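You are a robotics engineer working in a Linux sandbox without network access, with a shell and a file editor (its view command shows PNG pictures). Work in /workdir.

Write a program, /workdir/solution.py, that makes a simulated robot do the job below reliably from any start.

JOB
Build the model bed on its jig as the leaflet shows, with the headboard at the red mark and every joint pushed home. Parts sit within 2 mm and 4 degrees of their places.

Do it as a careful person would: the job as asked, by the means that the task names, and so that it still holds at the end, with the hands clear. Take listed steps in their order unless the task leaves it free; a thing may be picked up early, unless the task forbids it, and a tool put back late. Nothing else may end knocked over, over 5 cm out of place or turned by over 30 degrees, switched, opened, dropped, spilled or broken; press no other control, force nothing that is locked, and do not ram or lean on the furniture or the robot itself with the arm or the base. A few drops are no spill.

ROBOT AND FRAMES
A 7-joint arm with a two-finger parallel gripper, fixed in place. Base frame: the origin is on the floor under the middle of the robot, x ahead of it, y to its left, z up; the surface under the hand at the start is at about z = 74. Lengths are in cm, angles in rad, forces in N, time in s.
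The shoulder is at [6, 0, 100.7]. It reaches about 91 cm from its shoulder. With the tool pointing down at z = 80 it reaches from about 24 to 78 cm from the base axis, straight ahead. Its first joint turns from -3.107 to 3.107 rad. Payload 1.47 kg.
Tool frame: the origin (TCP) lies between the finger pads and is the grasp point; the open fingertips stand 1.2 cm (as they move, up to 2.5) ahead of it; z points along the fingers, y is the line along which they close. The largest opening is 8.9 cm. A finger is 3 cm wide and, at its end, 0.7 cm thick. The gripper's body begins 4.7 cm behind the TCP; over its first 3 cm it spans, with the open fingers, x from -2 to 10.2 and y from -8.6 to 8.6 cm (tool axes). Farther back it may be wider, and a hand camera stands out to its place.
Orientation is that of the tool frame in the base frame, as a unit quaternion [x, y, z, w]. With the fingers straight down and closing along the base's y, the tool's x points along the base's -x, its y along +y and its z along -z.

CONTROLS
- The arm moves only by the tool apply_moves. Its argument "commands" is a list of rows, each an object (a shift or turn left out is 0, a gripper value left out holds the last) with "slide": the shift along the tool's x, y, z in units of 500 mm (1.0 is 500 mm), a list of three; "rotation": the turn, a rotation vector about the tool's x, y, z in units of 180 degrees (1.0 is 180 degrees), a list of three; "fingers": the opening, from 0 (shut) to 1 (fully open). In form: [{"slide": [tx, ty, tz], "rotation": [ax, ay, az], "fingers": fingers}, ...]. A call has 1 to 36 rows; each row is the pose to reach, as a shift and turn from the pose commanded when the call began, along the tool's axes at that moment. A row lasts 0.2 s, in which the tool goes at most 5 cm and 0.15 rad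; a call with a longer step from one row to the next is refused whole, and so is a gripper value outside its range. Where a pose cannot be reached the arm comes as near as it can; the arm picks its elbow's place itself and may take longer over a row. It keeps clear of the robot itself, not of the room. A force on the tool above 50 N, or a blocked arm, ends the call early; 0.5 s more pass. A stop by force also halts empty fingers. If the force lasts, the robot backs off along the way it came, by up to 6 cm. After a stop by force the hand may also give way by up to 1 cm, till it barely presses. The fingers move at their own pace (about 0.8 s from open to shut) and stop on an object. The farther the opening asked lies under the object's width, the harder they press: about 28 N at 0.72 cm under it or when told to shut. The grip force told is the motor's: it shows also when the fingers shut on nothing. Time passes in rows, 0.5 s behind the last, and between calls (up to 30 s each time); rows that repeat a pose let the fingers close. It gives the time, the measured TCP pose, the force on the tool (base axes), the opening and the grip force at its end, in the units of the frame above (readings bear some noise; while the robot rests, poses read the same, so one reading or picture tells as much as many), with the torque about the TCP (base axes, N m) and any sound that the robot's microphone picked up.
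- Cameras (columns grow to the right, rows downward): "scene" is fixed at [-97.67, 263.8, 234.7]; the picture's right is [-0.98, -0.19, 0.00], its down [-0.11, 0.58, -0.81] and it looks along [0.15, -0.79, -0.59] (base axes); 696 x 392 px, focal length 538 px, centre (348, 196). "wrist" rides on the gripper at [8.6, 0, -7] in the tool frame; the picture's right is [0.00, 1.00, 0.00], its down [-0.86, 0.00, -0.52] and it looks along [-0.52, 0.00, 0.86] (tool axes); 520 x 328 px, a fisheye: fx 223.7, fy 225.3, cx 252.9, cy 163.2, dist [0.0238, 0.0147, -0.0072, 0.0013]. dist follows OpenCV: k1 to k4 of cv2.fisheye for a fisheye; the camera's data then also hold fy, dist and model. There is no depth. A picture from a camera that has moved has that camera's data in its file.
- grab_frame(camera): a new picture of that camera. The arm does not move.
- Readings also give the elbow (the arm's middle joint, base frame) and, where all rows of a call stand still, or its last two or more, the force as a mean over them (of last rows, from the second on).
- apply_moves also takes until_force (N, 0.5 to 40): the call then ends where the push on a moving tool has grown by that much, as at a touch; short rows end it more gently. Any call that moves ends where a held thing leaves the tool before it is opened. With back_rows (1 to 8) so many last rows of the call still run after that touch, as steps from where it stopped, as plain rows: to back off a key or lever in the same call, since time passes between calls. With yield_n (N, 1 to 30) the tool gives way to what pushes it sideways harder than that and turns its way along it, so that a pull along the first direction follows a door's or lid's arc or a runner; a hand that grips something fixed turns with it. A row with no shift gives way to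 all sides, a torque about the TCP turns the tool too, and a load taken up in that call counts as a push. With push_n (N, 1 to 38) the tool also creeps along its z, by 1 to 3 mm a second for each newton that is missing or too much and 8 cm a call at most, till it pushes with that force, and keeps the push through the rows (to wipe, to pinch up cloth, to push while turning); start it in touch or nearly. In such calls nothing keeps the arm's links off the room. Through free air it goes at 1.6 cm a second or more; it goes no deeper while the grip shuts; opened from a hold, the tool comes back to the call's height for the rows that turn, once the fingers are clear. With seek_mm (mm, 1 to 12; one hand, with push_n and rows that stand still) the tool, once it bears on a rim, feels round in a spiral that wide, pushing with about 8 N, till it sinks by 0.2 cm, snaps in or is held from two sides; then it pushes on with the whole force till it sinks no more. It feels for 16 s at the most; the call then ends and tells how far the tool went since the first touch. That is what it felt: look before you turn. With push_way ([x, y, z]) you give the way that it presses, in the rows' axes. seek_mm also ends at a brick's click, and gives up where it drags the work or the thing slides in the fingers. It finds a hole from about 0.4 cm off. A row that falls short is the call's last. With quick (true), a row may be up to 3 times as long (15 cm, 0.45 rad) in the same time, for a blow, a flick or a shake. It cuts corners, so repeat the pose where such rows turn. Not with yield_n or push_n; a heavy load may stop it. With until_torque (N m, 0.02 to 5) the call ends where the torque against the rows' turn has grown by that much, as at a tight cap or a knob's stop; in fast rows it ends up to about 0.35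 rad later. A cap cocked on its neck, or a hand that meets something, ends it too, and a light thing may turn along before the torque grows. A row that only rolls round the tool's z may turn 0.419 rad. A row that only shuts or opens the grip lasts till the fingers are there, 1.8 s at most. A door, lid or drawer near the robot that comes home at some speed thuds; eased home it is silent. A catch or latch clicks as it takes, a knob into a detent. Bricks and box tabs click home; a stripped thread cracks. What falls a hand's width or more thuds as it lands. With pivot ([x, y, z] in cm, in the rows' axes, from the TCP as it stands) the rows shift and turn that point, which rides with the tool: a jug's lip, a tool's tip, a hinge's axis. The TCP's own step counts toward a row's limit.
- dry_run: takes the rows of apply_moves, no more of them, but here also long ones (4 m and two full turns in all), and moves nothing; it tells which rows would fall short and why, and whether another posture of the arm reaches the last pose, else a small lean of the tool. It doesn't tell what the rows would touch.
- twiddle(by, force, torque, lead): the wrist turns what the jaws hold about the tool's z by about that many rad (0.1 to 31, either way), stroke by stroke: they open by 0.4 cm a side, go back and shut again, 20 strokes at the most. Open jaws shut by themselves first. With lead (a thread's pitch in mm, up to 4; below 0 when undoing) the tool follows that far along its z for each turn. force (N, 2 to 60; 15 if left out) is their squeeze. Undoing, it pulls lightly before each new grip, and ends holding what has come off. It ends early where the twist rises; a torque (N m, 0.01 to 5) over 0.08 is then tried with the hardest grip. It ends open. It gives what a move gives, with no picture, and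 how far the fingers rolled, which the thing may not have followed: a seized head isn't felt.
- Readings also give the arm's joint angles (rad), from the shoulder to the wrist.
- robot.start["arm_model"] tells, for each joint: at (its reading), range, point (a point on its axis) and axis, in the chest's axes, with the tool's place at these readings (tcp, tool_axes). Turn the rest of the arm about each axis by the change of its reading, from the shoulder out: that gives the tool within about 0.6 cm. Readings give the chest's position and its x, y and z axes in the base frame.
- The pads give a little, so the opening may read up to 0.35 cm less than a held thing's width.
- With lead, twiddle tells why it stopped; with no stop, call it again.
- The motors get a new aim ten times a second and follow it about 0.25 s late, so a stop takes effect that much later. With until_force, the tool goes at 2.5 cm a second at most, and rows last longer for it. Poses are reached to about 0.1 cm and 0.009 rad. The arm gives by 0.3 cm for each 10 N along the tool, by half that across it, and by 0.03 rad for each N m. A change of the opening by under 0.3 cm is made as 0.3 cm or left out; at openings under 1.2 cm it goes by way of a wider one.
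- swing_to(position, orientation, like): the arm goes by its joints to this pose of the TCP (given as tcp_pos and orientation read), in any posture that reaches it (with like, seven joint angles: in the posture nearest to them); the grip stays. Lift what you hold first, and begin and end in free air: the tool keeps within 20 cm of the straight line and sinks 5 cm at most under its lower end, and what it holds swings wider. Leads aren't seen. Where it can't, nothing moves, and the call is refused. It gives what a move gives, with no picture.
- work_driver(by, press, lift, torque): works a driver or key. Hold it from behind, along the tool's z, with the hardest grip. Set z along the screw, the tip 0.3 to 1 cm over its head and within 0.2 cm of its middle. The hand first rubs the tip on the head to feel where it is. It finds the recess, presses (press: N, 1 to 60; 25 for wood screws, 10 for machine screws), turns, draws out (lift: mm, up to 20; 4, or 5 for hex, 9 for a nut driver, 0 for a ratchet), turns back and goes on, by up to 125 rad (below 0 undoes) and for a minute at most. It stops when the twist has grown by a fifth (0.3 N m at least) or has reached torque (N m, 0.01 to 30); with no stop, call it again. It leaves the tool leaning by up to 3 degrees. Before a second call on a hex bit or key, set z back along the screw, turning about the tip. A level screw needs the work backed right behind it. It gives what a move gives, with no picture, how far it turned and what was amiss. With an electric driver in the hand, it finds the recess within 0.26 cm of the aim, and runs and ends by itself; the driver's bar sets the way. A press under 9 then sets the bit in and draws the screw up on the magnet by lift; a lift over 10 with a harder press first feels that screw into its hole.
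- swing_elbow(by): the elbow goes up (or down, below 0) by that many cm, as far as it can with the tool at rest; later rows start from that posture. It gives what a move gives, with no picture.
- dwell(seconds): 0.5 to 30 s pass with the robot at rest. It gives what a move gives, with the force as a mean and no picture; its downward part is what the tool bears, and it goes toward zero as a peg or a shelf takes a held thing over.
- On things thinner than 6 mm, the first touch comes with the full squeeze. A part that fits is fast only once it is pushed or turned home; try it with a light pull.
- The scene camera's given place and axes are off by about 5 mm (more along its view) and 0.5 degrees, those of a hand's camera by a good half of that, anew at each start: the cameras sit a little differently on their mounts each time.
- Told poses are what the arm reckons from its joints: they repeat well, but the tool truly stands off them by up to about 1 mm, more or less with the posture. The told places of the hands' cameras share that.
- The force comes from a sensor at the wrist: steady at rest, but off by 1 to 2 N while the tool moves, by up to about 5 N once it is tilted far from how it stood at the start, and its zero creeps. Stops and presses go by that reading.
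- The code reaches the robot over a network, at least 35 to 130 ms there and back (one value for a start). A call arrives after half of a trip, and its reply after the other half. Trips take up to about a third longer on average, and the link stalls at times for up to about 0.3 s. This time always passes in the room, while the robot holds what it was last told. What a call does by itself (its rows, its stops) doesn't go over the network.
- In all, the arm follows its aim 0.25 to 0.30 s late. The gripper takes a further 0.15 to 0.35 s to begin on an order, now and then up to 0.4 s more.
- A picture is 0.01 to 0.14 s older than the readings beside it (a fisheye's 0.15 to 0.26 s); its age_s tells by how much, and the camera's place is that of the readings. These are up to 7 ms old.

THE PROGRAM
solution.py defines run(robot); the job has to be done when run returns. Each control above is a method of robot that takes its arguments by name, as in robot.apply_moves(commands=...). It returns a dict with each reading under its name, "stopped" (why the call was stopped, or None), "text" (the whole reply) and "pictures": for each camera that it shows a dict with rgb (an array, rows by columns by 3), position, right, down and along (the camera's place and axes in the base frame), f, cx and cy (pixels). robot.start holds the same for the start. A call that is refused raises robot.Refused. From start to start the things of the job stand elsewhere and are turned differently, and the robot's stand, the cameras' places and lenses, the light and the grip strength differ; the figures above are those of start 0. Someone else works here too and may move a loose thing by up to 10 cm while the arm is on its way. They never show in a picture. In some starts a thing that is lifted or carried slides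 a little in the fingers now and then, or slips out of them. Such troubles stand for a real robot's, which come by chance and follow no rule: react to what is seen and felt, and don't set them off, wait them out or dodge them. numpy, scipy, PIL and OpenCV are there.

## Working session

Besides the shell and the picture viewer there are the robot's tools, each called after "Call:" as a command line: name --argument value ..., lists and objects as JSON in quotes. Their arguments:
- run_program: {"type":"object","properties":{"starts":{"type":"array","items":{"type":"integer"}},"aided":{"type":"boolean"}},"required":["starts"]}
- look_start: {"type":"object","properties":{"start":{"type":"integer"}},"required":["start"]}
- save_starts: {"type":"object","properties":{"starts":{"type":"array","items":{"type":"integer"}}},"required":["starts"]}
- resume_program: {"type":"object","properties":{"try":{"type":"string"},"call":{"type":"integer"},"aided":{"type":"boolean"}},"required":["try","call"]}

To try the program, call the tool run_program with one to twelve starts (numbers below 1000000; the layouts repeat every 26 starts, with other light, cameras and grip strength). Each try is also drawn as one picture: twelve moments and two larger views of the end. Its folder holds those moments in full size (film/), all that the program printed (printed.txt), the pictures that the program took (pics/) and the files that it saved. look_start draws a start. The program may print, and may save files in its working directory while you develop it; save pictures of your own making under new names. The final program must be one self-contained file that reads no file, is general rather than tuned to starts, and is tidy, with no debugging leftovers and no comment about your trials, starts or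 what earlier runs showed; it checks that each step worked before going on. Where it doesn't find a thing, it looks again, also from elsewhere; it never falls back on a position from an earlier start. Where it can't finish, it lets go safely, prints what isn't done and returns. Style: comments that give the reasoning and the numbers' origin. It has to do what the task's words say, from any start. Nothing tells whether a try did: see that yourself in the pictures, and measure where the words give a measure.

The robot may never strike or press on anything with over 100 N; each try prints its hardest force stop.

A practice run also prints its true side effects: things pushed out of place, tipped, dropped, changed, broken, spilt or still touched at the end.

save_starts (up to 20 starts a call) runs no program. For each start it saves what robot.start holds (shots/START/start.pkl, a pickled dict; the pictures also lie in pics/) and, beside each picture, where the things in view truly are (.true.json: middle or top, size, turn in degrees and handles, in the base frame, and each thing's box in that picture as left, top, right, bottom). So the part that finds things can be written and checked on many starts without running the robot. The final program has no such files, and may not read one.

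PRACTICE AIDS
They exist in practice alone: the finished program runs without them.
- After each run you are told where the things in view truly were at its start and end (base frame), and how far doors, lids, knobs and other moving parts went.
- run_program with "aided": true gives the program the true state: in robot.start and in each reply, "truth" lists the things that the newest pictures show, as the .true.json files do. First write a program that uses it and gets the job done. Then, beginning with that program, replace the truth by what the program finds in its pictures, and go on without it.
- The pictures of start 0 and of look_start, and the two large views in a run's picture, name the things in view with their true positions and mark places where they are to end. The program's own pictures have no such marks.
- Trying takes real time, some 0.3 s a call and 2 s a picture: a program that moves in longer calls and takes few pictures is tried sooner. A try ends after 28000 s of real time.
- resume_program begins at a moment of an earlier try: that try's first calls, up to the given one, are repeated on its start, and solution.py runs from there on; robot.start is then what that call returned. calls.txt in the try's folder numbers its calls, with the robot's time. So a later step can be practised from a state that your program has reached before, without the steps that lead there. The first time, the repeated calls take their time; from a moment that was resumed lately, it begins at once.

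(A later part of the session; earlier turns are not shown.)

```bash
cd /workdir && sed -n 255,366p dev/src/60_build.py
```

```text
        13 edge points by chance; so the part is taken to have slid only if that gains over doubt."""
        view, held, tool = self.look(), self.held, self.arm.pose
        pads = tool @ shift(z=tip_reach(self.arm.opening) - 1)
        expected = held.pose = tool @ inverse(self.hold)
        fit([view], [Body([held], (0.06, 0.08, 0.03, 0.01, 0.005, 0.005), pads)], [held], (8, 6, 4, 3, 2, 2))
        steady, guesses = borne_out([view], held, [held]), []
        for tilt, sink in [(0, 0)] if steady else itertools.product(np.arange(-6, 7) * 0.12, (0, 0.6, 1.2)):
            guess = Thing(held.kind, shift(z=-sink) @ pads @ turn(y=tilt) @ inverse(pads) @ expected)
            refine([view], guess, [guess], (0.5, 0.08, 0.4, 0.01, 0.08, 0.005), pads)
            guesses.append((merit([view], guess, [guess]), guess.pose))
        score, pose = max(guesses, key=lambda guess: guess[0])
        change = twist(inverse(pads) @ pose @ inverse(held.pose) @ pads)
        log("  free", change[[0, 2, 4]], f"gain {score - merit([view], held, [held]):.1f}", steady)  #D
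        if (slid(change) or not steady) and score > merit([view], held, [held]) + doubt:
            log("  SLID")  #D
            held.pose = pose
        self.find_work([view], held.centre)
        snap(view, self.assembly + [held])  #D
        log("  hand", twist(inverse(pads) @ held.pose @ inverse(expected) @ pads), "work", self.work[:3], evs([view], held, [held]))  #D
        # Held at a steep lean, a leg shows only about half of its edges clearly.
        if not borne_out([view], held, [held], share=0.4):
            return False
        self.hold = inverse(held.pose) @ tool
        return True

    # ---- Moving ----

    def raised(self, tool, by=LOOK_HEIGHT):
        return self.planner.within_reach(shift(z=by) @ tool)

    def move(self, *goals, **options):
        """A move with a check that the part is still in the fingers; returns why it stopped."""
        why = self.arm.move(*goals, **options)
        if self.held and abs(self.arm.opening - self.width) > 0.4:
            log("  DROP", self.held.kind, why, self.arm.opening, self.arm.pose[:3, 3], self.arm.reply["clock"])  #D
            fallen = self.held.at(self.arm.pose @ inverse(self.hold))
            self.amiss.append(fallen.centre)
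            # One that hung end down may be standing there, and is kept clear of till that is known.
            if abs(fallen.lengthwise[2]) > 0.95 and fallen.shape.size.max() > TALL:
                self.loose.append(fallen.at(shift(z=self.room.bench - fallen.corners()[:, 2].min()) @ fallen.pose))
            self.let_go(self.width + 0.7)
            raise Trouble("a part slipped out of the fingers")
        return why

    def route(self, goal, opening=None):
        """The planner's path for the hand and whatever it holds."""
        body, margin = mitten(round(max(self.arm.opening, opening or 0), 1)), 2
        if self.held:
            shape = self.held.shape
            body = np.vstack([body, carry(inverse(self.hold), lattice(shape.low, shape.high, 1))])
            # The far end of a part that is turned up or down moves 3 cm in a row.
            if max(shape.extent(tool @ inverse(self.hold))[2] for tool in (self.arm.aim, goal)) > TALL:
                margin = 5
        # Loose parts may have been moved, so the empty hand stays above the tallest of them throughout.
        least = max([self.room.bench] + [thing.corners()[:, 2].max() for thing in self.loose if not self.held])
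        return self.planner.path(goal, self.scene, body, least, margin)

    def travel(self, goal, opening=None):
        """Go to the goal through free air, by way of the plain posture if the arm would twist up."""
        arm, way = self.arm, self.route(goal, opening)
        # A swing goes high, so with a part in the fingers it is made only if it has to be.
        if arm.twisting(way) > (2 if self.held else 0.9):
            self.swing_towards(goal)
            way = self.route(goal, opening)
        why = self.move(*way, step=4.8, rest=1, opening=opening)
        if why:
            log("  TRAVEL", why, arm.pose[:3, 3], arm.joints)  #D
            self.move(self.raised(arm.aim), step=2)
            raise Trouble(f"stopped on the way: {why}")
        arm.settle()

    def swing_towards(self, goal):
        """Get into the plain posture by the joints, 50 cm from the shoulder and 32 cm over the
        bench: there a swing's 20 cm of leeway and 5 cm of sinking meet nothing."""
        arm, kinematics = self.arm, self.arm.kinematics

        def aloft(pose):
            bearing = kinematics.bearing(pose[:3, 3])
            spot = kinematics.shoulder[:2] + 50 * np.array([np.cos(bearing), np.sin(bearing)])
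            return frame(pose[:3, :3], (*spot, self.room.bench + 32))

        log("  SWING", arm.pose[:3, 3], goal[:3, 3], arm.joints)  #D
        self.move(*self.route(aloft(arm.aim)), step=4.8)
        for pose in (goal, arm.aim):
            try:
                return arm.swing(aloft(pose))
            except Trouble as trouble:
                print(f"No swing: {trouble}")

    def align(self, pose):
        """Bring the held part to the pose. The arm lands within about half a millimetre of its
        aim, which is all the play that the joints have, so it corrects by its readings."""
        arm, shape = self.arm, self.held.shape
        foot = corners(shape.low, shape.high)[::2]
        for _ in range(3):
            now = arm.pose @ inverse(self.hold)
            miss = np.abs(carry(inverse(pose) @ now, foot) - foot).max(0)
            if miss[:2].max() < 0.06 and miss[2] < 0.2:
                break
            self.move(pose @ inverse(now) @ arm.aim, step=1, rest=1)
        log("  align", _, twist(inverse(pose) @ arm.pose @ inverse(self.hold)))  #D

    def above(self, pose):
        """How far the held part is above the pose."""
        centre = self.held.shape.centre
        return carry(self.arm.pose @ inverse(self.hold), centre)[2] - carry(pose, centre)[2]

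    def lower(self, pose, force):
        """Straight down till the part bears with the force; returns how far above the pose that is.
        At 1.25 cm a second the stop's lag adds about 4 N."""
        self.move(shift(z=-self.above(pose) - 1) @ self.arm.aim, step=0.25, rest=1, until_force=force)
        log("  lower", str(self.arm.reply["stopped"])[:18], twist(inverse(pose) @ self.arm.pose @ inverse(self.hold)), self.arm.force)  #D
```

```bash
cd /workdir && grep -n "right side rail" runs/048_start2/log.txt | head -3; awk '/^right side rail/{f=1} f' runs/048_start2/log.txt | cut -c1-200 | head -110; cat dev/dbg.py
```

```text
76:right side rail 179.6
99:  UNSEATED right side rail
101:right side rail 217.5
right side rail 179.6
   <checkpoint step call 100>
  see side rail True ev 193/227 39/42
   [v17 call 102]
 pick side rail cost 0.4 tilt 0.00 roll 0.00 moved [ 0.023 -0.004 -0.003] None w 1.2 24.0 [ 0.038 -0.022 -0.014]
  free [-0.019  0.011 -0.006] gain 1.4 True
   [v18 call 106]
  hand [ 0.008  0.077 -0.006 -0.    -0.003 -0.   ] work [0.033 0.045 0.049] ev 87/103 17/21
  free [ 0.016 -0.027  0.003] gain 1.3 True
   [v19 call 108]
  hand [ 0.01   0.    -0.015  0.001  0.001  0.001] work [-0.007 -0.003 -0.003] ev 85/103 18/21
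  FORCED miss side rail [ 0.408  0.054 -0.001]
  align 1 [ 0.049 -0.016  0.019 -0.     0.003  0.002]
   <checkpoint hover call 109>
  lower stopped in row 16: [ 0.482 -0.048  0.009  0.001  0.004  0.001] [-0.2 -0.1  0.9]
   [v20 call 113]
  measure side rail 1 [ 0.019  0.369 -0.162] 0.017 ev 175/195 33/46
   [v21 call 115]
   [v22 call 117]
   [v23 call 119]
   [v24 call 121]
   [v25 call 123]
  measure side rail 5 [0.003 0.484 0.02 ] 0.012 ev 1157/1446 231/308
  UNSEATED right side rail
 TROUBLE the part has to be put in again
right side rail 217.5
   <checkpoint step call 123>
   [v26 call 125]
   [v27 call 127]
   [v28 call 129]
   [v29 call 131]
   [v30 call 133]
  measure leg 5 [ 0.011 -0.009 -0.015] 0.006 ev 250/331 147/185
  measure leg 5 [0.018 0.012 0.016] 0.010 ev 248/334 144/176
 find again [72.375 12.471 79.428] []
right side rail 231.0
   <checkpoint step call 133>
  see side rail True ev 193/227 36/42
   [v31 call 135]
 pick side rail cost 0.4 tilt 0.02 roll 0.02 moved [-0.029 -0.019 -0.003] None w 1.2 23.5 [ 0.001 -0.06   0.032]
  free [-0.041  0.039 -0.01 ] gain 1.3 True
   [v32 call 139]
  hand [-0.014  0.054  0.003 -0.002 -0.001  0.001] work [ 0.008  0.021 -0.018] ev 82/103 18/21
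  free [ 0.009 -0.007  0.004] gain 0.4 True
   [v33 call 141]
  hand [-0.001 -0.007 -0.003 -0.001  0.001  0.   ] work [-0.006 -0.029 -0.043] ev 87/103 18/21
  align 2 [-0.001 -0.002 -0.067 -0.006 -0.005 -0.003]
   <checkpoint hover call 144>
  lower stopped in row 8:  [ 0.018 -0.065  1.843 -0.009 -0.005 -0.   ] [0.6 0.2 1. ]
  EASE wiggle [ 0.053 -0.088  1.833 -0.013 -0.006  0.003] [-1.4  0.   7.1] 255.5 None
  lower stopped in row 4:  [ 0.077 -0.042  1.834 -0.014 -0.008  0.003] [0.2 0.5 1.3]
  EASE feel_round [-0.419 -0.539 -0.175 -0.006 -0.039  0.047] [0.7 0.  0.2] 269.4 stopped in row 3: it sank and bears again, or is held from two sides; the commanded pose is now the measured one
  lower stopped in row 4:  [-0.404 -0.545 -0.205 -0.005 -0.04   0.047] [0.1 0.  0.8]
   [v34 call 152]
  measure side rail 1 [ 0.028 -0.345  0.017] 0.011 ev 71/191 17/40
   [v35 call 154]
   [v36 call 156]
   [v37 call 158]
   [v38 call 160]
   [v39 call 162]
  measure side rail 5 [ 0.087 -0.417 -0.038] 0.026 ev 417/1180 137/296
  UNSEATED right side rail
   edge [75.942 10.853 74.557] side rail [74.484 13.444 74.603] 0.60 ev 458/739 14/52 False ['jig', 'leg'] -8.16
   edge [73.441 12.818 80.849] side rail [72.903 12.065 79.572] 0.75 ev 1112/1472 242/323 True ['leg'] -2.60
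   edge [72.296 12.543 78.346] side rail [72.903 12.065 79.572] 0.76 ev 1113/1472 243/323 True ['leg'] -2.60
   edge [75.87  11.102 74.973] side rail [75.584 12.575 72.99 ] 0.52 ev 377/687 17/71 False ['jig'] -5.62
   edge [73.687 11.708 78.793] side rail [73.077 11.41  77.462] 0.47 ev 542/1119 20/78 True ['leg', 'leg'] -4.72
   edge [76.027 12.56  74.58 ] side rail [74.779 12.648 73.75 ] 0.42 ev 273/559 76/264 False ['jig'] -8.93
   edge [72.305 12.023 80.227] side rail [72.904 12.065 79.572] 0.76 ev 1114/1472 242/323 True ['leg'] -2.60
   edge [76.007 13.294 74.711] side rail [74.558 11.966 74.768] 0.52 ev 500/844 59/235 False ['jig', 'leg'] -7.10
   edge [68.592  0.205 78.201] side rail [63.594 -1.167 82.898] 0.33 ev 138/410 5/16 False ['jig', 'leg'] -8.47
   edge [74.565 13.946 81.125] side rail [73.547 12.171 80.229] 0.40 ev 557/1404 113/282 True ['leg', 'leg'] -1.57
   edge [73.666 11.631 79.051] side rail [73.041 11.501 77.879] 0.43 ev 514/1155 18/70 True ['leg', 'leg'] -4.56
   edge [73.314 11.245 77.836] side rail [74.683 12.439 77.846] 0.42 ev 491/1090 47/186 False ['leg'] -3.79
 TROUBLE the part has to be put in again
right side rail 290.1
   <checkpoint step call 162>
   [v40 call 164]
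   [v41 call 166]
   [v42 call 168]
   [v43 call 170]
   [v44 call 172]
   edge [75.93  11.068 74.804] side rail [74.48  13.557 74.733] 0.60 ev 475/761 17/63 False ['jig', 'leg'] -8.06
   edge [73.469 12.916 80.851] side rail [72.908 12.065 79.574] 0.74 ev 1093/1481 253/330 True ['leg'] -2.61
   edge [72.345 11.018 78.321] side rail [72.908 12.065 79.575] 0.74 ev 1093/1481 255/330 True ['leg'] -2.61
   edge [73.727 11.08  78.94 ] side rail [73.148 10.447 77.565] 0.51 ev 603/1147 18/80 True ['leg', 'leg'] -4.61
   edge [75.848 11.317 75.211] side rail [74.467 13.444 74.396] 0.52 ev 350/658 19/54 False ['jig', 'leg'] -8.02
   edge [69.279  2.376 77.336] side rail [64.406  1.564 84.351] 0.37 ev 140/380 0/0 True ['jig', 'leg'] -7.73
   edge [68.581  0.147 78.139] side rail [63.633 -0.719 83.291] 0.36 ev 145/411 14/35 False ['jig'] -8.16
   edge [75.931  9.794 75.094] side rail [72.263 16.803 83.025] 0.28 ev 233/865 27/76 True ['jig'] -3.57
   edge [71.894 21.697 80.722] side rail [72.787 12.047 80.02 ] 0.45 ev 659/1450 154/337 True ['leg'] -2.81
   edge [73.536 12.043 80.556] side rail [72.909 12.065 79.574] 0.74 ev 1093/1481 253/330 True ['leg'] -2.61
   edge [73.305 20.852 81.254] side rail [71.626 34.734 75.828] 0.34 ev 215/644 87/236 True ['leg', 'head rail', 'cherry plank', 'dark plank'] -5.06
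   edge [73.123 15.455 77.778] side rail [74.695 12.536 77.92 ] 0.45 ev 532/1093 47/189 False ['leg'] -3.55
  measure leg 5 [ 0.009 -0.015 -0.02 ] 0.029 ev 274/462 167/242
  measure leg 5 [-0.103  0.039 -1.353] 0.013 ev 122/386 72/221
   [v45 call 174]
   [v46 call 176]
   [v47 call 178]
   [v48 call 180]
   [v49 call 182]
  measure leg 5 [-0.072  0.044 -0.765] 0.034 ev 160/458 66/226
  UNSEATED right foot leg
   edge [72.401 11.377 78.222] leg [73.422  9.692 76.138] 0.41 ev 200/381 20/151 True ['jig'] -1.96
   edge [72.401 11.377 78.222] side rail [72.914 12.051 79.559] 0.78 ev 1103/1424 295/365 True [] -2.59
   edge [75.899 11.328 74.758] leg [74.06  12.051 72.787] 0.68 ev 107/136 9/35 False ['jig'] -5.05
   edge [75.899 11.328 74.758] side rail [74.364 18.457 74.274] 0.63 ev 403/602 20/73 False ['jig'] -8.03
   edge [76.018 11.736 74.513] leg [74.067 13.608 73.062] 0.53 ev 58/98 8/27 False ['jig'] -5.10
   edge [76.018 11.736 74.513] side rail [74.551 13.484 73.899] 0.51 ev 332/637 13/35 False ['jig'] -7.67
   edge [74.783 11.231 80.394] leg [74.802  8.661 78.184] 0.35 ev 243/548 50/292 False [] -0.08
import pickle
np.set_printoptions(precision=3,suppress=True,linewidth=200)
LOG=open('log.txt','w'); NS=[0]; NC=[0]
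import builtins
def log(*a): builtins.print(*a,file=LOG,flush=True)
def dump(name,views): pickle.dump([(v.image.astype(np.uint8),v.tool) for v in views],open(name+'.pkl','wb'))
def snap(v,things):
    NS[0]+=1
    pickle.dump((v.image.astype(np.uint8),v.tool,v.camera.mount,v.opening,[(t.kind,t.pose) for t in things]),open(f'v{NS[0]:03d}.pkl','wb'))
    log(f'   [v{NS[0]} call {NC[0]}]')
def checkpoint(b,tag):
    T=lambda t:None if t is None else (t.kind,t.pose)
    pickle.dump(dict(jig=T(b.jig),loose=[T(t) for t in b.loose],built={k.name:T(t) for k,t in b.built.items()},held=T(b.held),hold=b.hold,width=b.width,lost_at=b.amiss[-1] if b.amiss else None,aim=b.arm.aim,reply={k:v for k,v in b.arm.reply.items() if k not in('pictures','truth')},
      cam=b.camera.__dict__,surveyed=b.surveyed,kin=b.arm.kinematics.__dict__),open(f'c{NC[0]:04d}.pkl','wb'))
    if not hasattr(b,'roomsaved'):
        b.roomsaved=1; np.savez_compressed('room.npz',**b.room.__dict__)
    log(f'   <checkpoint {tag} call {NC[0]}>')
class Counted:
    def __init__(s,r): s.r=r; s.start=r.start; s.Refused=r.Refused
    def __getattr__(s,n):
        def f(**k):
            NC[0]+=1
            return getattr(s.r,n)(**k)
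        return f
def evs(views,t,scene):
    f,e=evidence(views,t,scene); return f'ev {f[0]:.0f}/{e[0]:.0f} {f[1]:.0f}/{e[1]:.0f}'
import time as _time
T0=_time.time(); _look=Builder.look
def look(s):
    if _time.time()-T0>60*130: raise Watchdog()
    return _look(s)
Builder.look=look
class Watchdog(Exception): pass
_run=run
def run(robot):
    try: _run(robot)
    except Watchdog: builtins.print('Stopped: dev watchdog')
```

```bash
cd /workdir && cat dev/sv.py dev/vw.py | head -80; awk '/^right side rail/{f=1} f' runs/048_start2/log.txt | cut -c1-200 | grep -v "   edge" | sed -n 85,190p
```

```text
CAMR=np.array([[0,1.,0],[-0.857,0,-0.516],[-0.516,0,0.857]])
def look_pose(cam,along,up):
    z=np.array(along,float);z/=np.linalg.norm(z)
    y=-np.array(up,float);y-=z*(y@z);y/=np.linalg.norm(y);x=np.cross(y,z)
    R=Rot.from_matrix(np.array([x,y,z]).T@CAMR).as_matrix()
    return np.array(cam)-R@CAMP,R
def best_ik(K,p,R):
    a=np.arctan2(p[1],p[0]-6);best=None
    for j7 in (0,-2,2):
        q=K.ik(p,R,[a,.5,0,1.5,0,1,j7])
        if q is not None:
            c=abs(q[2])+abs(q[4])*.3+max(0,abs(q[6])-2.7)*5
            if best is None or c<best[0]: best=(c,q)
def swing(a,K,p,R):
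    q=best_ik(K,p,R)
    if q is None: print('noik',p); return False
    try: o=a.r.swing_to(position=list(p),orientation=list(Rot.from_matrix(R).as_quat()),like=list(q))
    except a.r.Refused as e: print('refused',e); return False
    a.take(o);a.cp,a.cR=p.copy(),R.copy()
    if o['stopped']: print(o['text'])
    return True
def goto(a,K,p,R,**kw):
    if best_ik(K,p,R) is None: print('noik',p); return False
    o=a.go(p,R,**kw)
    if np.linalg.norm(a.p-p)>.3:
        print('short',o['text'].split('elbow')[1][:200]); a.cp,a.cR=a.p.copy(),a.R.copy()
    return True
import pickle,cv2,numpy as np,sys
def load(f):
    o=pickle.load(open(f,'rb'))
    if isinstance(o,tuple): o=o[0]
    return list(o['pictures'].values())[0]
if __name__=='__main__':
    sc=float(sys.argv[1]); nc=int(sys.argv[2])
    ims=[cv2.resize(load(f)['rgb'][...,::-1],None,fx=sc,fy=sc,interpolation=cv2.INTER_CUBIC) for f in sys.argv[3:]]
    while len(ims)%nc: ims.append(ims[0]*0)
    cv2.imwrite('/workdir/dev/a.png',np.vstack([np.hstack(ims[i:i+nc]) for i in range(0,len(ims),nc)]))
   [v53 call 190]
   [v54 call 192]
   [v55 call 194]
  measure leg 3 [0.053 0.03  0.055] 0.016 ev 71/127 96/131
  measure leg 3 [-0.009 -0.     0.042] 0.005 ev 84/127 93/130
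  measure leg 5 [ 0.007 -0.012 -0.023] 0.028 ev 236/337 140/174
 find again [72.385 12.474 79.42 ] ['leg']
  SWING [47.94 24.47 93.02] [ 34.144 -27.783  93.078] [ 0.698 -0.079 -0.145  2.337 -0.175  0.602  0.436]
   [v56 call 198]
   [v57 call 200]
   [v58 call 202]
   [v59 call 204]
   [v60 call 206]
   [v61 call 208]
   [v62 call 210]
  SWING [62.72 36.79 91.99] [48.937 40.452 92.013] [ 0.021  0.571  0.696  1.703 -0.873  0.642  0.895]
   [v63 call 214]
   [v64 call 216]
   [v65 call 218]
   [v66 call 220]
  FOUND in space leg [70.772  0.918 78.157] [0.675 0.001 0.738]
  measure leg 3 [-0.008  0.021  0.022] 0.013 ev 123/201 118/146
  measure leg 5 [ 0.006  0.022 -0.016] 0.027 ev 237/352 139/183
 find again [72.385 12.474 79.42 ] []
right foot leg 499.7
   <checkpoint step call 220>
  see leg True ev 87/130 29/33
   [v67 call 222]
 pick leg cost 3.0 tilt 0.29 roll -0.00 moved [-0.023  0.003 -0.   ] None w 3.2 24.4 [-0.091 -0.011  0.064]
  free [-0.017  0.003  0.009] gain 4.0 True
   [v68 call 226]
  hand [-0.047  0.058 -0.013  0.003  0.001  0.   ] work [0.003 0.027 0.   ] ev 47/108 30/35
  free [ 0.016 -0.022  0.003] gain 1.2 True
   [v69 call 228]
  hand [ 0.002 -0.003 -0.013  0.007  0.001 -0.001] work [0.032 0.016 0.081] ev 68/108 32/34
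  lower stopped in row 5:  [-0.006  0.037  0.034  0.002  0.004  0.001] [ 0.3 -0.1  0.1]
  see leg True ev 122/152 34/42
   [v70 call 234]
 pick leg cost 0.4 tilt 0.00 roll 0.00 moved [0.047 0.025 0.01 ] None w 3.2 23.2 [-0.037 -0.017 -0.002]
  free [-0.047  0.03   0.014] gain 4.2 True
   [v71 call 238]
  hand [-0.04   0.033 -0.013  0.002  0.001  0.001] work [ 0.032 -0.035  0.018] ev 69/110 24/32
  draw in [3. 0. 0.] None
  free [-0.026 -0.029  0.022] gain 6.8 True
   [v72 call 241]
  hand [-0.027  0.008 -0.014  0.004  0.001  0.   ] work [ 0.015  0.004 -0.004] ev 75/110 18/32
 TROUBLE the part has slid too far in the fingers
right foot leg 570.7
   <checkpoint step call 241>
  free [ 0.003 -0.04   0.017] gain 8.4 True
   [v73 call 243]
  hand [-0.001  0.001 -0.009  0.003  0.001  0.   ] work [-0.007 -0.009  0.027] ev 72/110 19/32
  lower stopped in row 4:  [-0.048  0.007 -0.077  0.002 -0.    -0.004] [ 0.2 -0.2  0.4]
right foot leg 581.5
   <checkpoint step call 247>
  see leg True ev 124/154 37/42
   [v74 call 249]
 pick leg cost 10.7 tilt 0.15 roll -0.00 moved [ 0.057  0.022 -0.003] None w 3.2 24.0 [-0.042  0.015 -0.005]
  free [-0.04   0.019  0.011] gain 0.9 True
   [v75 call 253]
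  hand [-0.049  0.022 -0.009 -0.     0.     0.001] work [-0.021 -0.011  0.041] ev 81/118 27/32
  draw in [2.5 0.  0. ] None
  free [-0.026 -0.034  0.017] gain 6.9 True
   [v76 call 256]
  hand [-0.032 -0.005 -0.016  0.004  0.001 -0.   ] work [-0.004 -0.04   0.015] ev 77/118 19/32
 TROUBLE the part has slid too far in the fingers
right foot leg 604.9
   <checkpoint step call 256>
  free [-0.01  -0.035  0.013] gain 5.1 True
   [v77 call 258]
  hand [ 0.007  0.012 -0.012  0.005  0.002  0.001] work [-0.002 -0.019  0.035] ev 80/118 24/32
  lower stopped in row 4:  [-0.037 -0.006 -0.03   0.001 -0.001  0.002] [ 0.  -0.5  0.3]
right foot leg 615.5
   <checkpoint step call 262>
  see leg True ev 14/36 46/61
   [v78 call 264]
 pick leg cost 16.3 tilt 0.67 roll -0.00 moved [ 0.06   0.024 -0.001] None w 3.2 23.7 [-0.02   0.047 -0.042]
  free [-0.031  0.049  0.002] gain 1.2 True
   [v79 call 268]
  hand [ 0.015 -0.012  0.009  0.005  0.    -0.   ] work [-0.005  0.041 -0.008] ev 37/56 46/57
  draw in [2.5 0.  0. ] None
  free [ 0.063 -0.103 -0.006] gain 3.6 True
   [v80 call 271]
  hand [ 0.03   0.01   0.001 -0.002 -0.    -0.002] work [-0.015  0.055  0.048] ev 33/57 40/57
 TROUBLE the part has slid too far in the fingers
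right foot leg 642.7
   <checkpoint step call 271>
  SWING [72.54  4.57 84.19] [45.855 28.79  82.037] [ 0.403  1.033 -0.244  0.953 -0.456  1.386  1.972]
  free [ 0.067 -0.098  0.   ] gain 3.1 True
   [v81 call 275]
  hand [-0.004 -0.007 -0.009 -0.002  0.    -0.001] work [ 0.016 -0.008  0.012] ev 37/56 44/58
  lower stopped in row 6:  [-0.042 -0.024 -0.188 -0.004 -0.002 -0.001] [ 0.4 -0.3 -0.3]
right foot leg 661.4
   <checkpoint step call 279>
  SWING [45.9  28.8  86.35] [42.254 32.503 86.599] [ 0.387  0.124  0.066  2.327  1.077  0.675 -1.981]
  see leg True ev 16/35 47/61
   [v82 call 283]
 pick leg cost 20.0 tilt 0.67 roll -0.00 moved [-0.043 -0.047  0.005] None w 3.2 23.8 [-0.013 -0.098 -0.03 ]
  free [-0.028  0.047  0.001] gain 2.2 True
   [v83 call 287]
  hand [0.025 0.108 0.01  0.004 0.    0.002] work [-0.     0.021 -0.011] ev 37/56 45/57
  draw in [2.5 0.  0. ] None
  free [ 0.099 -0.149 -0.004] gain 3.9 True
   [v84 call 290]
  hand [ 0.018  0.013 -0.003 -0.001  0.    -0.001] work [0.029 0.072 0.014] ev 32/56 37/57
 TROUBLE the part has slid too far in the fingers
```

```bash
cd /workdir && cat dev/src/40_arm.py && cat dev/sn.py
```

```text
# ----------------------------------------------------------------------------------------------
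# The arm
# ----------------------------------------------------------------------------------------------

class Trouble(Exception):
    """A step did not go as planned."""


class Kinematics:
    """The arm model of robot.start, for choosing grips and postures that the arm can reach."""

    def __init__(self, start):
        model = start["arm_model"]
        chest = frame(np.array(start["chest axes"], float).T, start["chest position"])
        self.rest, self.range = np.array(model["at"]), np.array(model["range"])
        self.axes = unit(np.array(model["axis"]) @ chest[:3, :3].T)
        self.points = carry(chest, model["point"])
        axes = Rotation.from_matrix(np.array(model["tool_axes"]).T).as_matrix()
        self.tool = chest @ frame(axes, model["tcp"])
        self.shoulder = self.points[1]
        self.length = np.linalg.norm(np.diff(self.points[1::2], axis=0), axis=1).sum()
        self.wrist = carry(inverse(self.tool), self.points[5])

    def forward(self, joints):
        turns = Rotation.from_rotvec(self.axes * (joints - self.rest)[:, None]).as_matrix()
        pose, axes, points = np.eye(4), [], []
        for rot, axis, point in zip(turns, self.axes, self.points):
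            axes.append(pose[:3, :3] @ axis)
            points.append(carry(pose, point))
            pose = pose @ frame(rot, point - rot @ point)
        return pose @ self.tool, np.array(axes), np.array(points)

    def bearing(self, position):
        return np.arctan2(position[..., 1] - self.shoulder[1], position[..., 0] - self.shoulder[0])

    def spare(self, pose):
        """How much farther the arm could stretch. The wrist joint lies on a circle round the tool's z."""
        x, y, z = np.einsum("...ij,...i->j...", pose[..., :3, :3], self.shoulder - pose[..., :3, 3])
        return self.length - np.hypot(np.hypot(x, y) - np.hypot(*self.wrist[:2]), z - self.wrist[2])

    def swivel(self, pose):
        """The tool's yaw, counted from the direction away from the shoulder. Joint 7 is at
        about minus this, so it must never pass through half a turn."""
        return wrap(np.arctan2(pose[..., 0, 1], -pose[..., 1, 1]) - self.bearing(pose[..., :3, 3]))

    def solve(self, pose, joints=None):
        """Joint angles for a tool pose, in the plain elbow-up posture unless others are given
        to start from; None if there are none."""
        if joints is None:
            joints = [self.bearing(pose[:3, 3]), 0.5, 0, 1.6, 0, 1.0, -self.swivel(pose)]
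        joints = np.array(joints, float)
        for _ in range(40):
            now, axes, points = self.forward(joints)
            # 30 cm of shift weigh as much as 1 rad of turn.
            error = np.r_[(pose[:3, 3] - now[:3, 3]) / 30, twist(pose @ inverse(now))[3:]]
            if np.abs(error).max() < 5e-4:
                return joints
            jacobian = np.vstack([np.cross(axes, now[:3, 3] - points).T / 30, axes.T])
            step = jacobian.T @ np.linalg.solve(jacobian @ jacobian.T + 1e-3 * np.eye(6), error)
            step *= min(1, 0.4 / np.abs(step).max())
            joints = np.clip(joints + step, self.range[:, 0] + 0.05, self.range[:, 1] - 0.05)
        return None


class Arm:
    """Moves the tool along straight lines and keeps the newest readings."""

    def __init__(self, robot):
        self.robot = robot
        self.kinematics = Kinematics(robot.start)
        self.read(robot.start)
        self.aim = self.pose.copy()

    def read(self, reply):
        self.reply = reply
        self.pose = frame(Rotation.from_quat(reply["orientation"]).as_matrix(), reply["tcp_pos"])
        self.force = np.array(reply["contact_force"], float)  #D
        self.opening = reply["grip_width"]
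        self.joints = np.array(reply["joint angles"], float)

    def call(self, control, **arguments):
        try:
            self.read(getattr(self.robot, control)(**arguments))
        except self.robot.Refused as refusal:
            raise Trouble(f"the robot refused a move: {refusal}") from refusal

    def follow(self, poses, opening=None, **options):
        """One row for each pose. Returns None, or why the arm stopped on the way."""
        poses = list(poses)
        while poses:
            rows, sent, origin = [], [self.aim], inverse(self.aim)
            while poses and len(rows) < 36:
                step = twist(origin @ poses[0])
                if rows and (np.linalg.norm(step[3:]) > 2.8 or np.linalg.norm(step[:3]) > 140):
                    break
                rows.append({"slide": (step[:3] / 50).tolist(), "rotation": (step[3:] / np.pi).tolist()})
                if opening is not None:
                    rows[-1]["fingers"] = float(np.clip(opening / FULL_OPENING, 0, 1))
                sent.append(poses.pop(0))
            self.call("apply_moves", commands=rows, **options)
            why = self.reply["stopped"] or ("out of reach" if "out of reach" in self.reply["text"] else None)
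            if why:
                self.aim = self.halted(sent)
                return why
            self.aim = sent[-1]
        return None

    def halted(self, sent):
        """After a stop, the pose commanded lies on the rows' line, as far along as the tool got."""
        points = np.array([pose[:3, 3] for pose in sent])
        way = unit(points[-1] - points[0])
        aim = shift(*(way * (way @ (self.pose[:3, 3] - points[0])))) @ sent[0]
        error = twist(inverse(aim) @ self.pose)
        return aim if np.abs(error[:3]).max() < 0.3 and np.abs(error[3:]).max() < 0.02 else self.pose.copy()

    def settle(self):
        """In free air the tool scatters evenly round the pose commanded, which tells where that is."""
        self.aim = self.aim @ untwist(0.5 * twist(inverse(self.aim) @ self.pose))

    def line(self, start, goal, step=4.0):
        """Poses from start to goal, within the limits of a row (5 cm, 0.15 rad). The yaw goes
        the way round that joint 7 allows."""
        kin = self.kinematics
        yaws = [kin.swivel(p) + kin.bearing(p[:3, 3]) for p in (start, goal)]
        tilts = [turn(z=-yaw) @ frame(p[:3, :3]) for yaw, p in zip(yaws, (start, goal))]
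        tilt = twist(inverse(tilts[0]) @ tilts[1])[3:]
        way = goal[:3, 3] - start[:3, 3]
        angle = abs(yaws[1] - yaws[0]) + np.linalg.norm(tilt)
        count = int(np.ceil(max(np.linalg.norm(way) / step, angle / 0.14, 1e-6)))
        return [shift(*(start[:3, 3] + k * way)) @ turn(z=yaws[0] + k * (yaws[1] - yaws[0]))
                @ tilts[0] @ turn(*(k * tilt)) for k in np.arange(1, count + 1) / count]

    def move(self, *goals, step=4.0, rest=0, **options):
        """Go through the goals and stay there for so many rows; returns like follow."""
        poses = [self.aim]
        for goal in goals:
            poses += self.line(poses[-1], goal, step)
        return self.follow(poses[1:] + poses[-1:] * rest, **options)

    def wiggle(self):
        """Under a light push straight down, go once round a circle of 1.2 mm: that eases a part
        down a lead-in, and strains one that is already home by 5 N at most."""
        circle = [shift(0.12 * np.cos(a), 0.12 * np.sin(a)) @ self.aim for a in np.arange(13) * np.pi / 6]
        self.follow([self.aim] * 3 + circle + [self.aim] * 2, push_n=8, push_way=(-self.aim[2, :3]).tolist())
        self.aim = self.pose.copy()

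    def feel_round(self):
        """Under a light push straight down, spiral out by up to 4 mm till what is held sinks."""
        self.call("apply_moves", commands=[{}] * 3, push_n=8, seek_mm=4, push_way=(-self.aim[2, :3]).tolist())
        self.aim = self.pose.copy()

    def twisting(self, poses):
        """How far from its plain posture the arm would come out of these rows. It takes the least
        joint motion for each row, as solve does; near a straight wrist that can twist it up."""
        joints, plain = self.joints, self.kinematics.solve(poses[-1])
        for pose in poses:
            joints = self.kinematics.solve(pose, joints)
            if joints is None:
                return np.inf
        return 0 if plain is None else np.abs(joints - plain).max()

    def swing(self, goal):
        """Go by the joints, into the plain posture."""
        joints = self.kinematics.solve(goal)
        if joints is None:
            raise Trouble("a pose is out of reach")
        self.call("swing_to", position=goal[:3, 3].tolist(), like=joints.tolist(),
                  orientation=Rotation.from_matrix(goal[:3, :3]).as_quat().tolist())
        self.aim = self.pose.copy()


exec(open('/workdir/dev/common.py').read())
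def load_snap(d,n):
    im,tool,mount,op,T=pickle.load(open(f'{d}/v{n:03d}.pkl','rb'))
    c=pickle.load(open(sorted(glob.glob(d+'/c0*.pkl'))[0],'rb'))
    cam=Camera.__new__(Camera); cam.__dict__.update(c['cam']); cam.mount=mount
    return View(cam,im,tool,op),[Thing(*t) for t in T]
if __name__=='__main__':
    d=sorted(glob.glob('/workdir/runs/'+sys.argv[1]+'*'))[0]; I=[]
    sc=float(os.environ.get('SC',1.5))
    for n in sys.argv[2:]:
        v,T=load_snap(d,abs(int(n))); im=draw(v,T if int(n)>0 else [],sc=sc); cv2.putText(im,n,(5,25),0,.8,(0,255,255),2); I.append(im)
    sheet(I,min(len(I),int(1600/520/sc)))
```

```bash
cd /workdir && SC=1.5 python3 dev/sn.py 048_start2/ -33 -34 -35 -37 -39 37 2>&1 | tail -3; SC=1.5 python3 dev/sn.py 048_start2 -33 -34 -35 -37 -39 37 2>&1 | tail -3
```

```text
    im,tool,mount,op,T=pickle.load(open(f'{d}/v{n:03d}.pkl','rb'))
                                   ~~~~^^^^^^^^^^^^^^^^^^^^^^^^^^
NotADirectoryError: [Errno 20] Not a directory: '/workdir/runs/048_start2/c0037.pkl/v033.pkl'
```

View /workdir/dev/a.png

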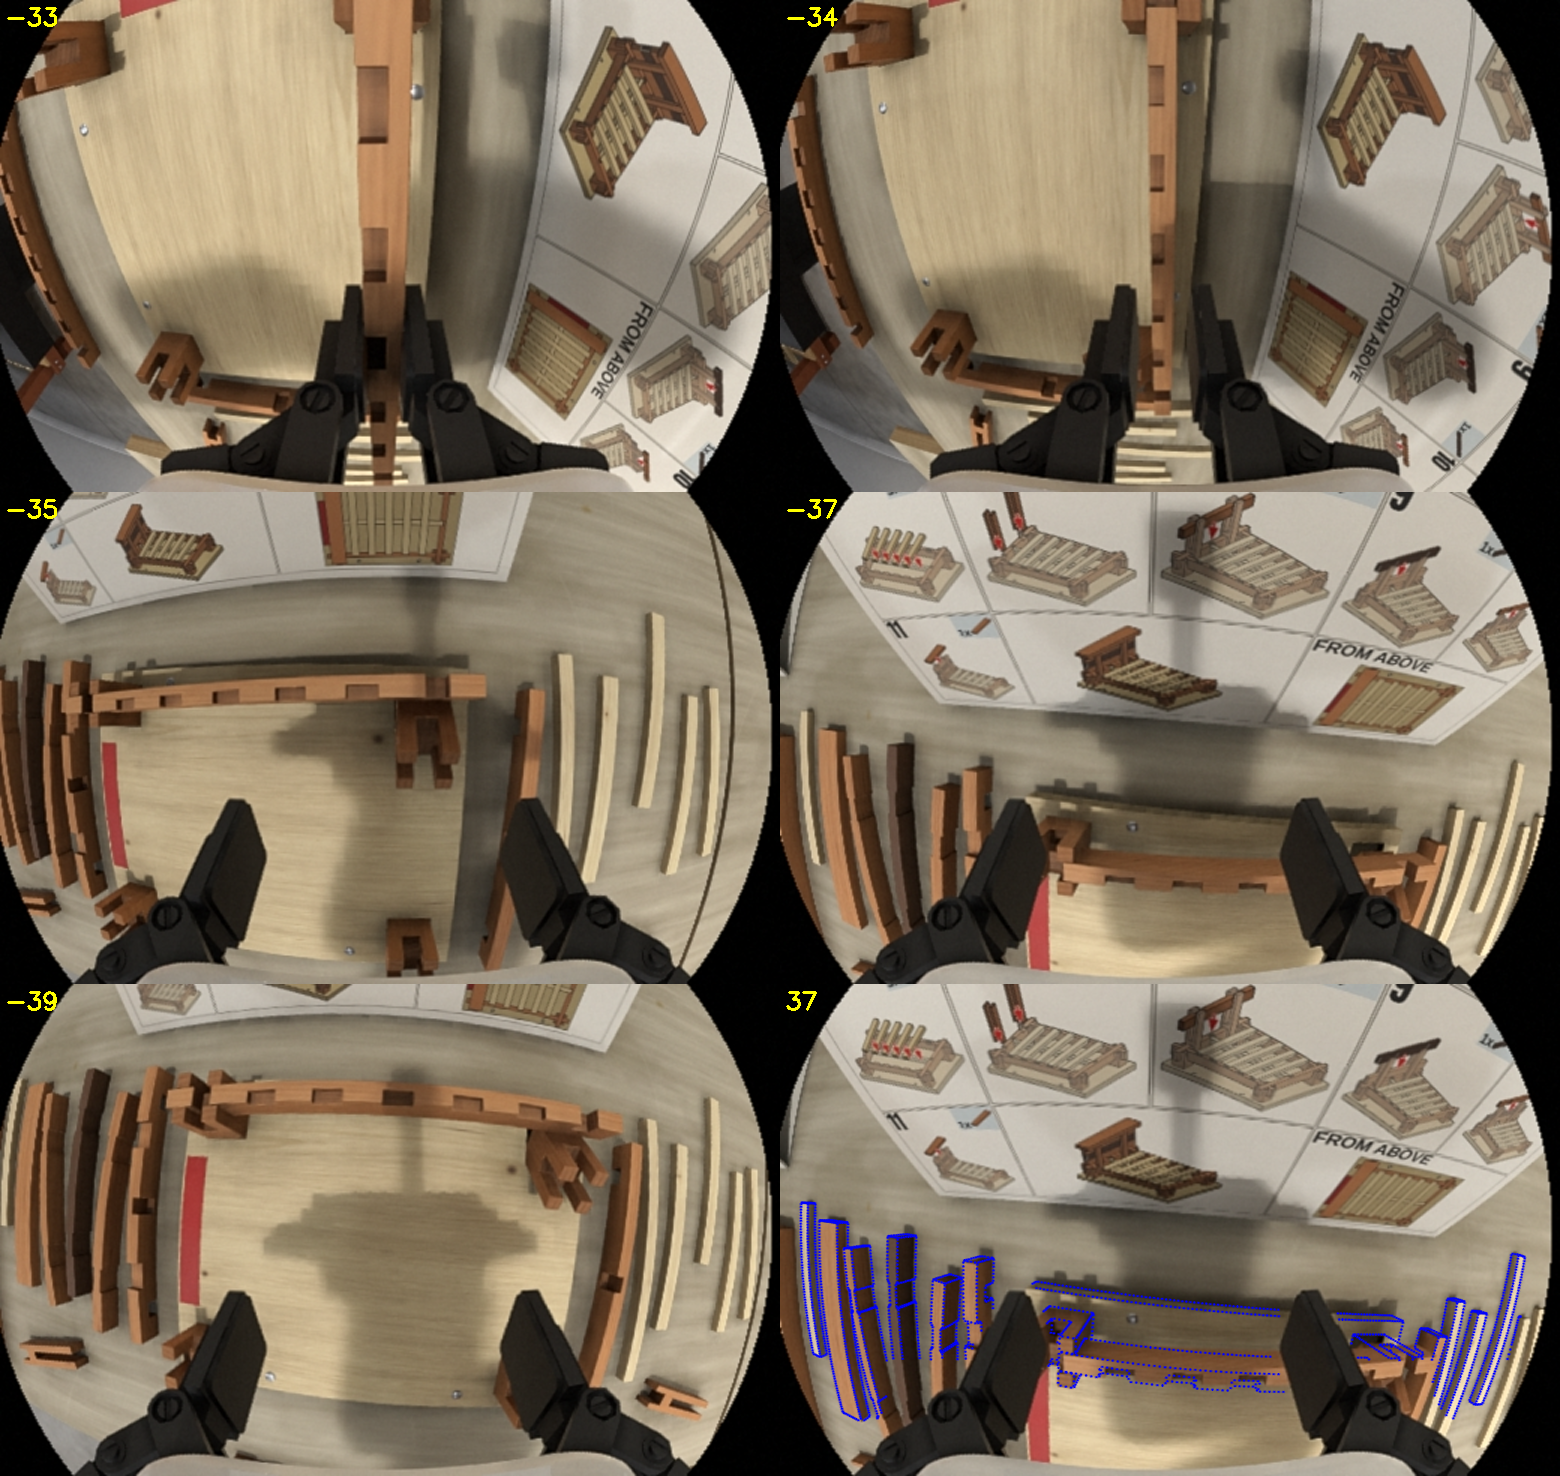

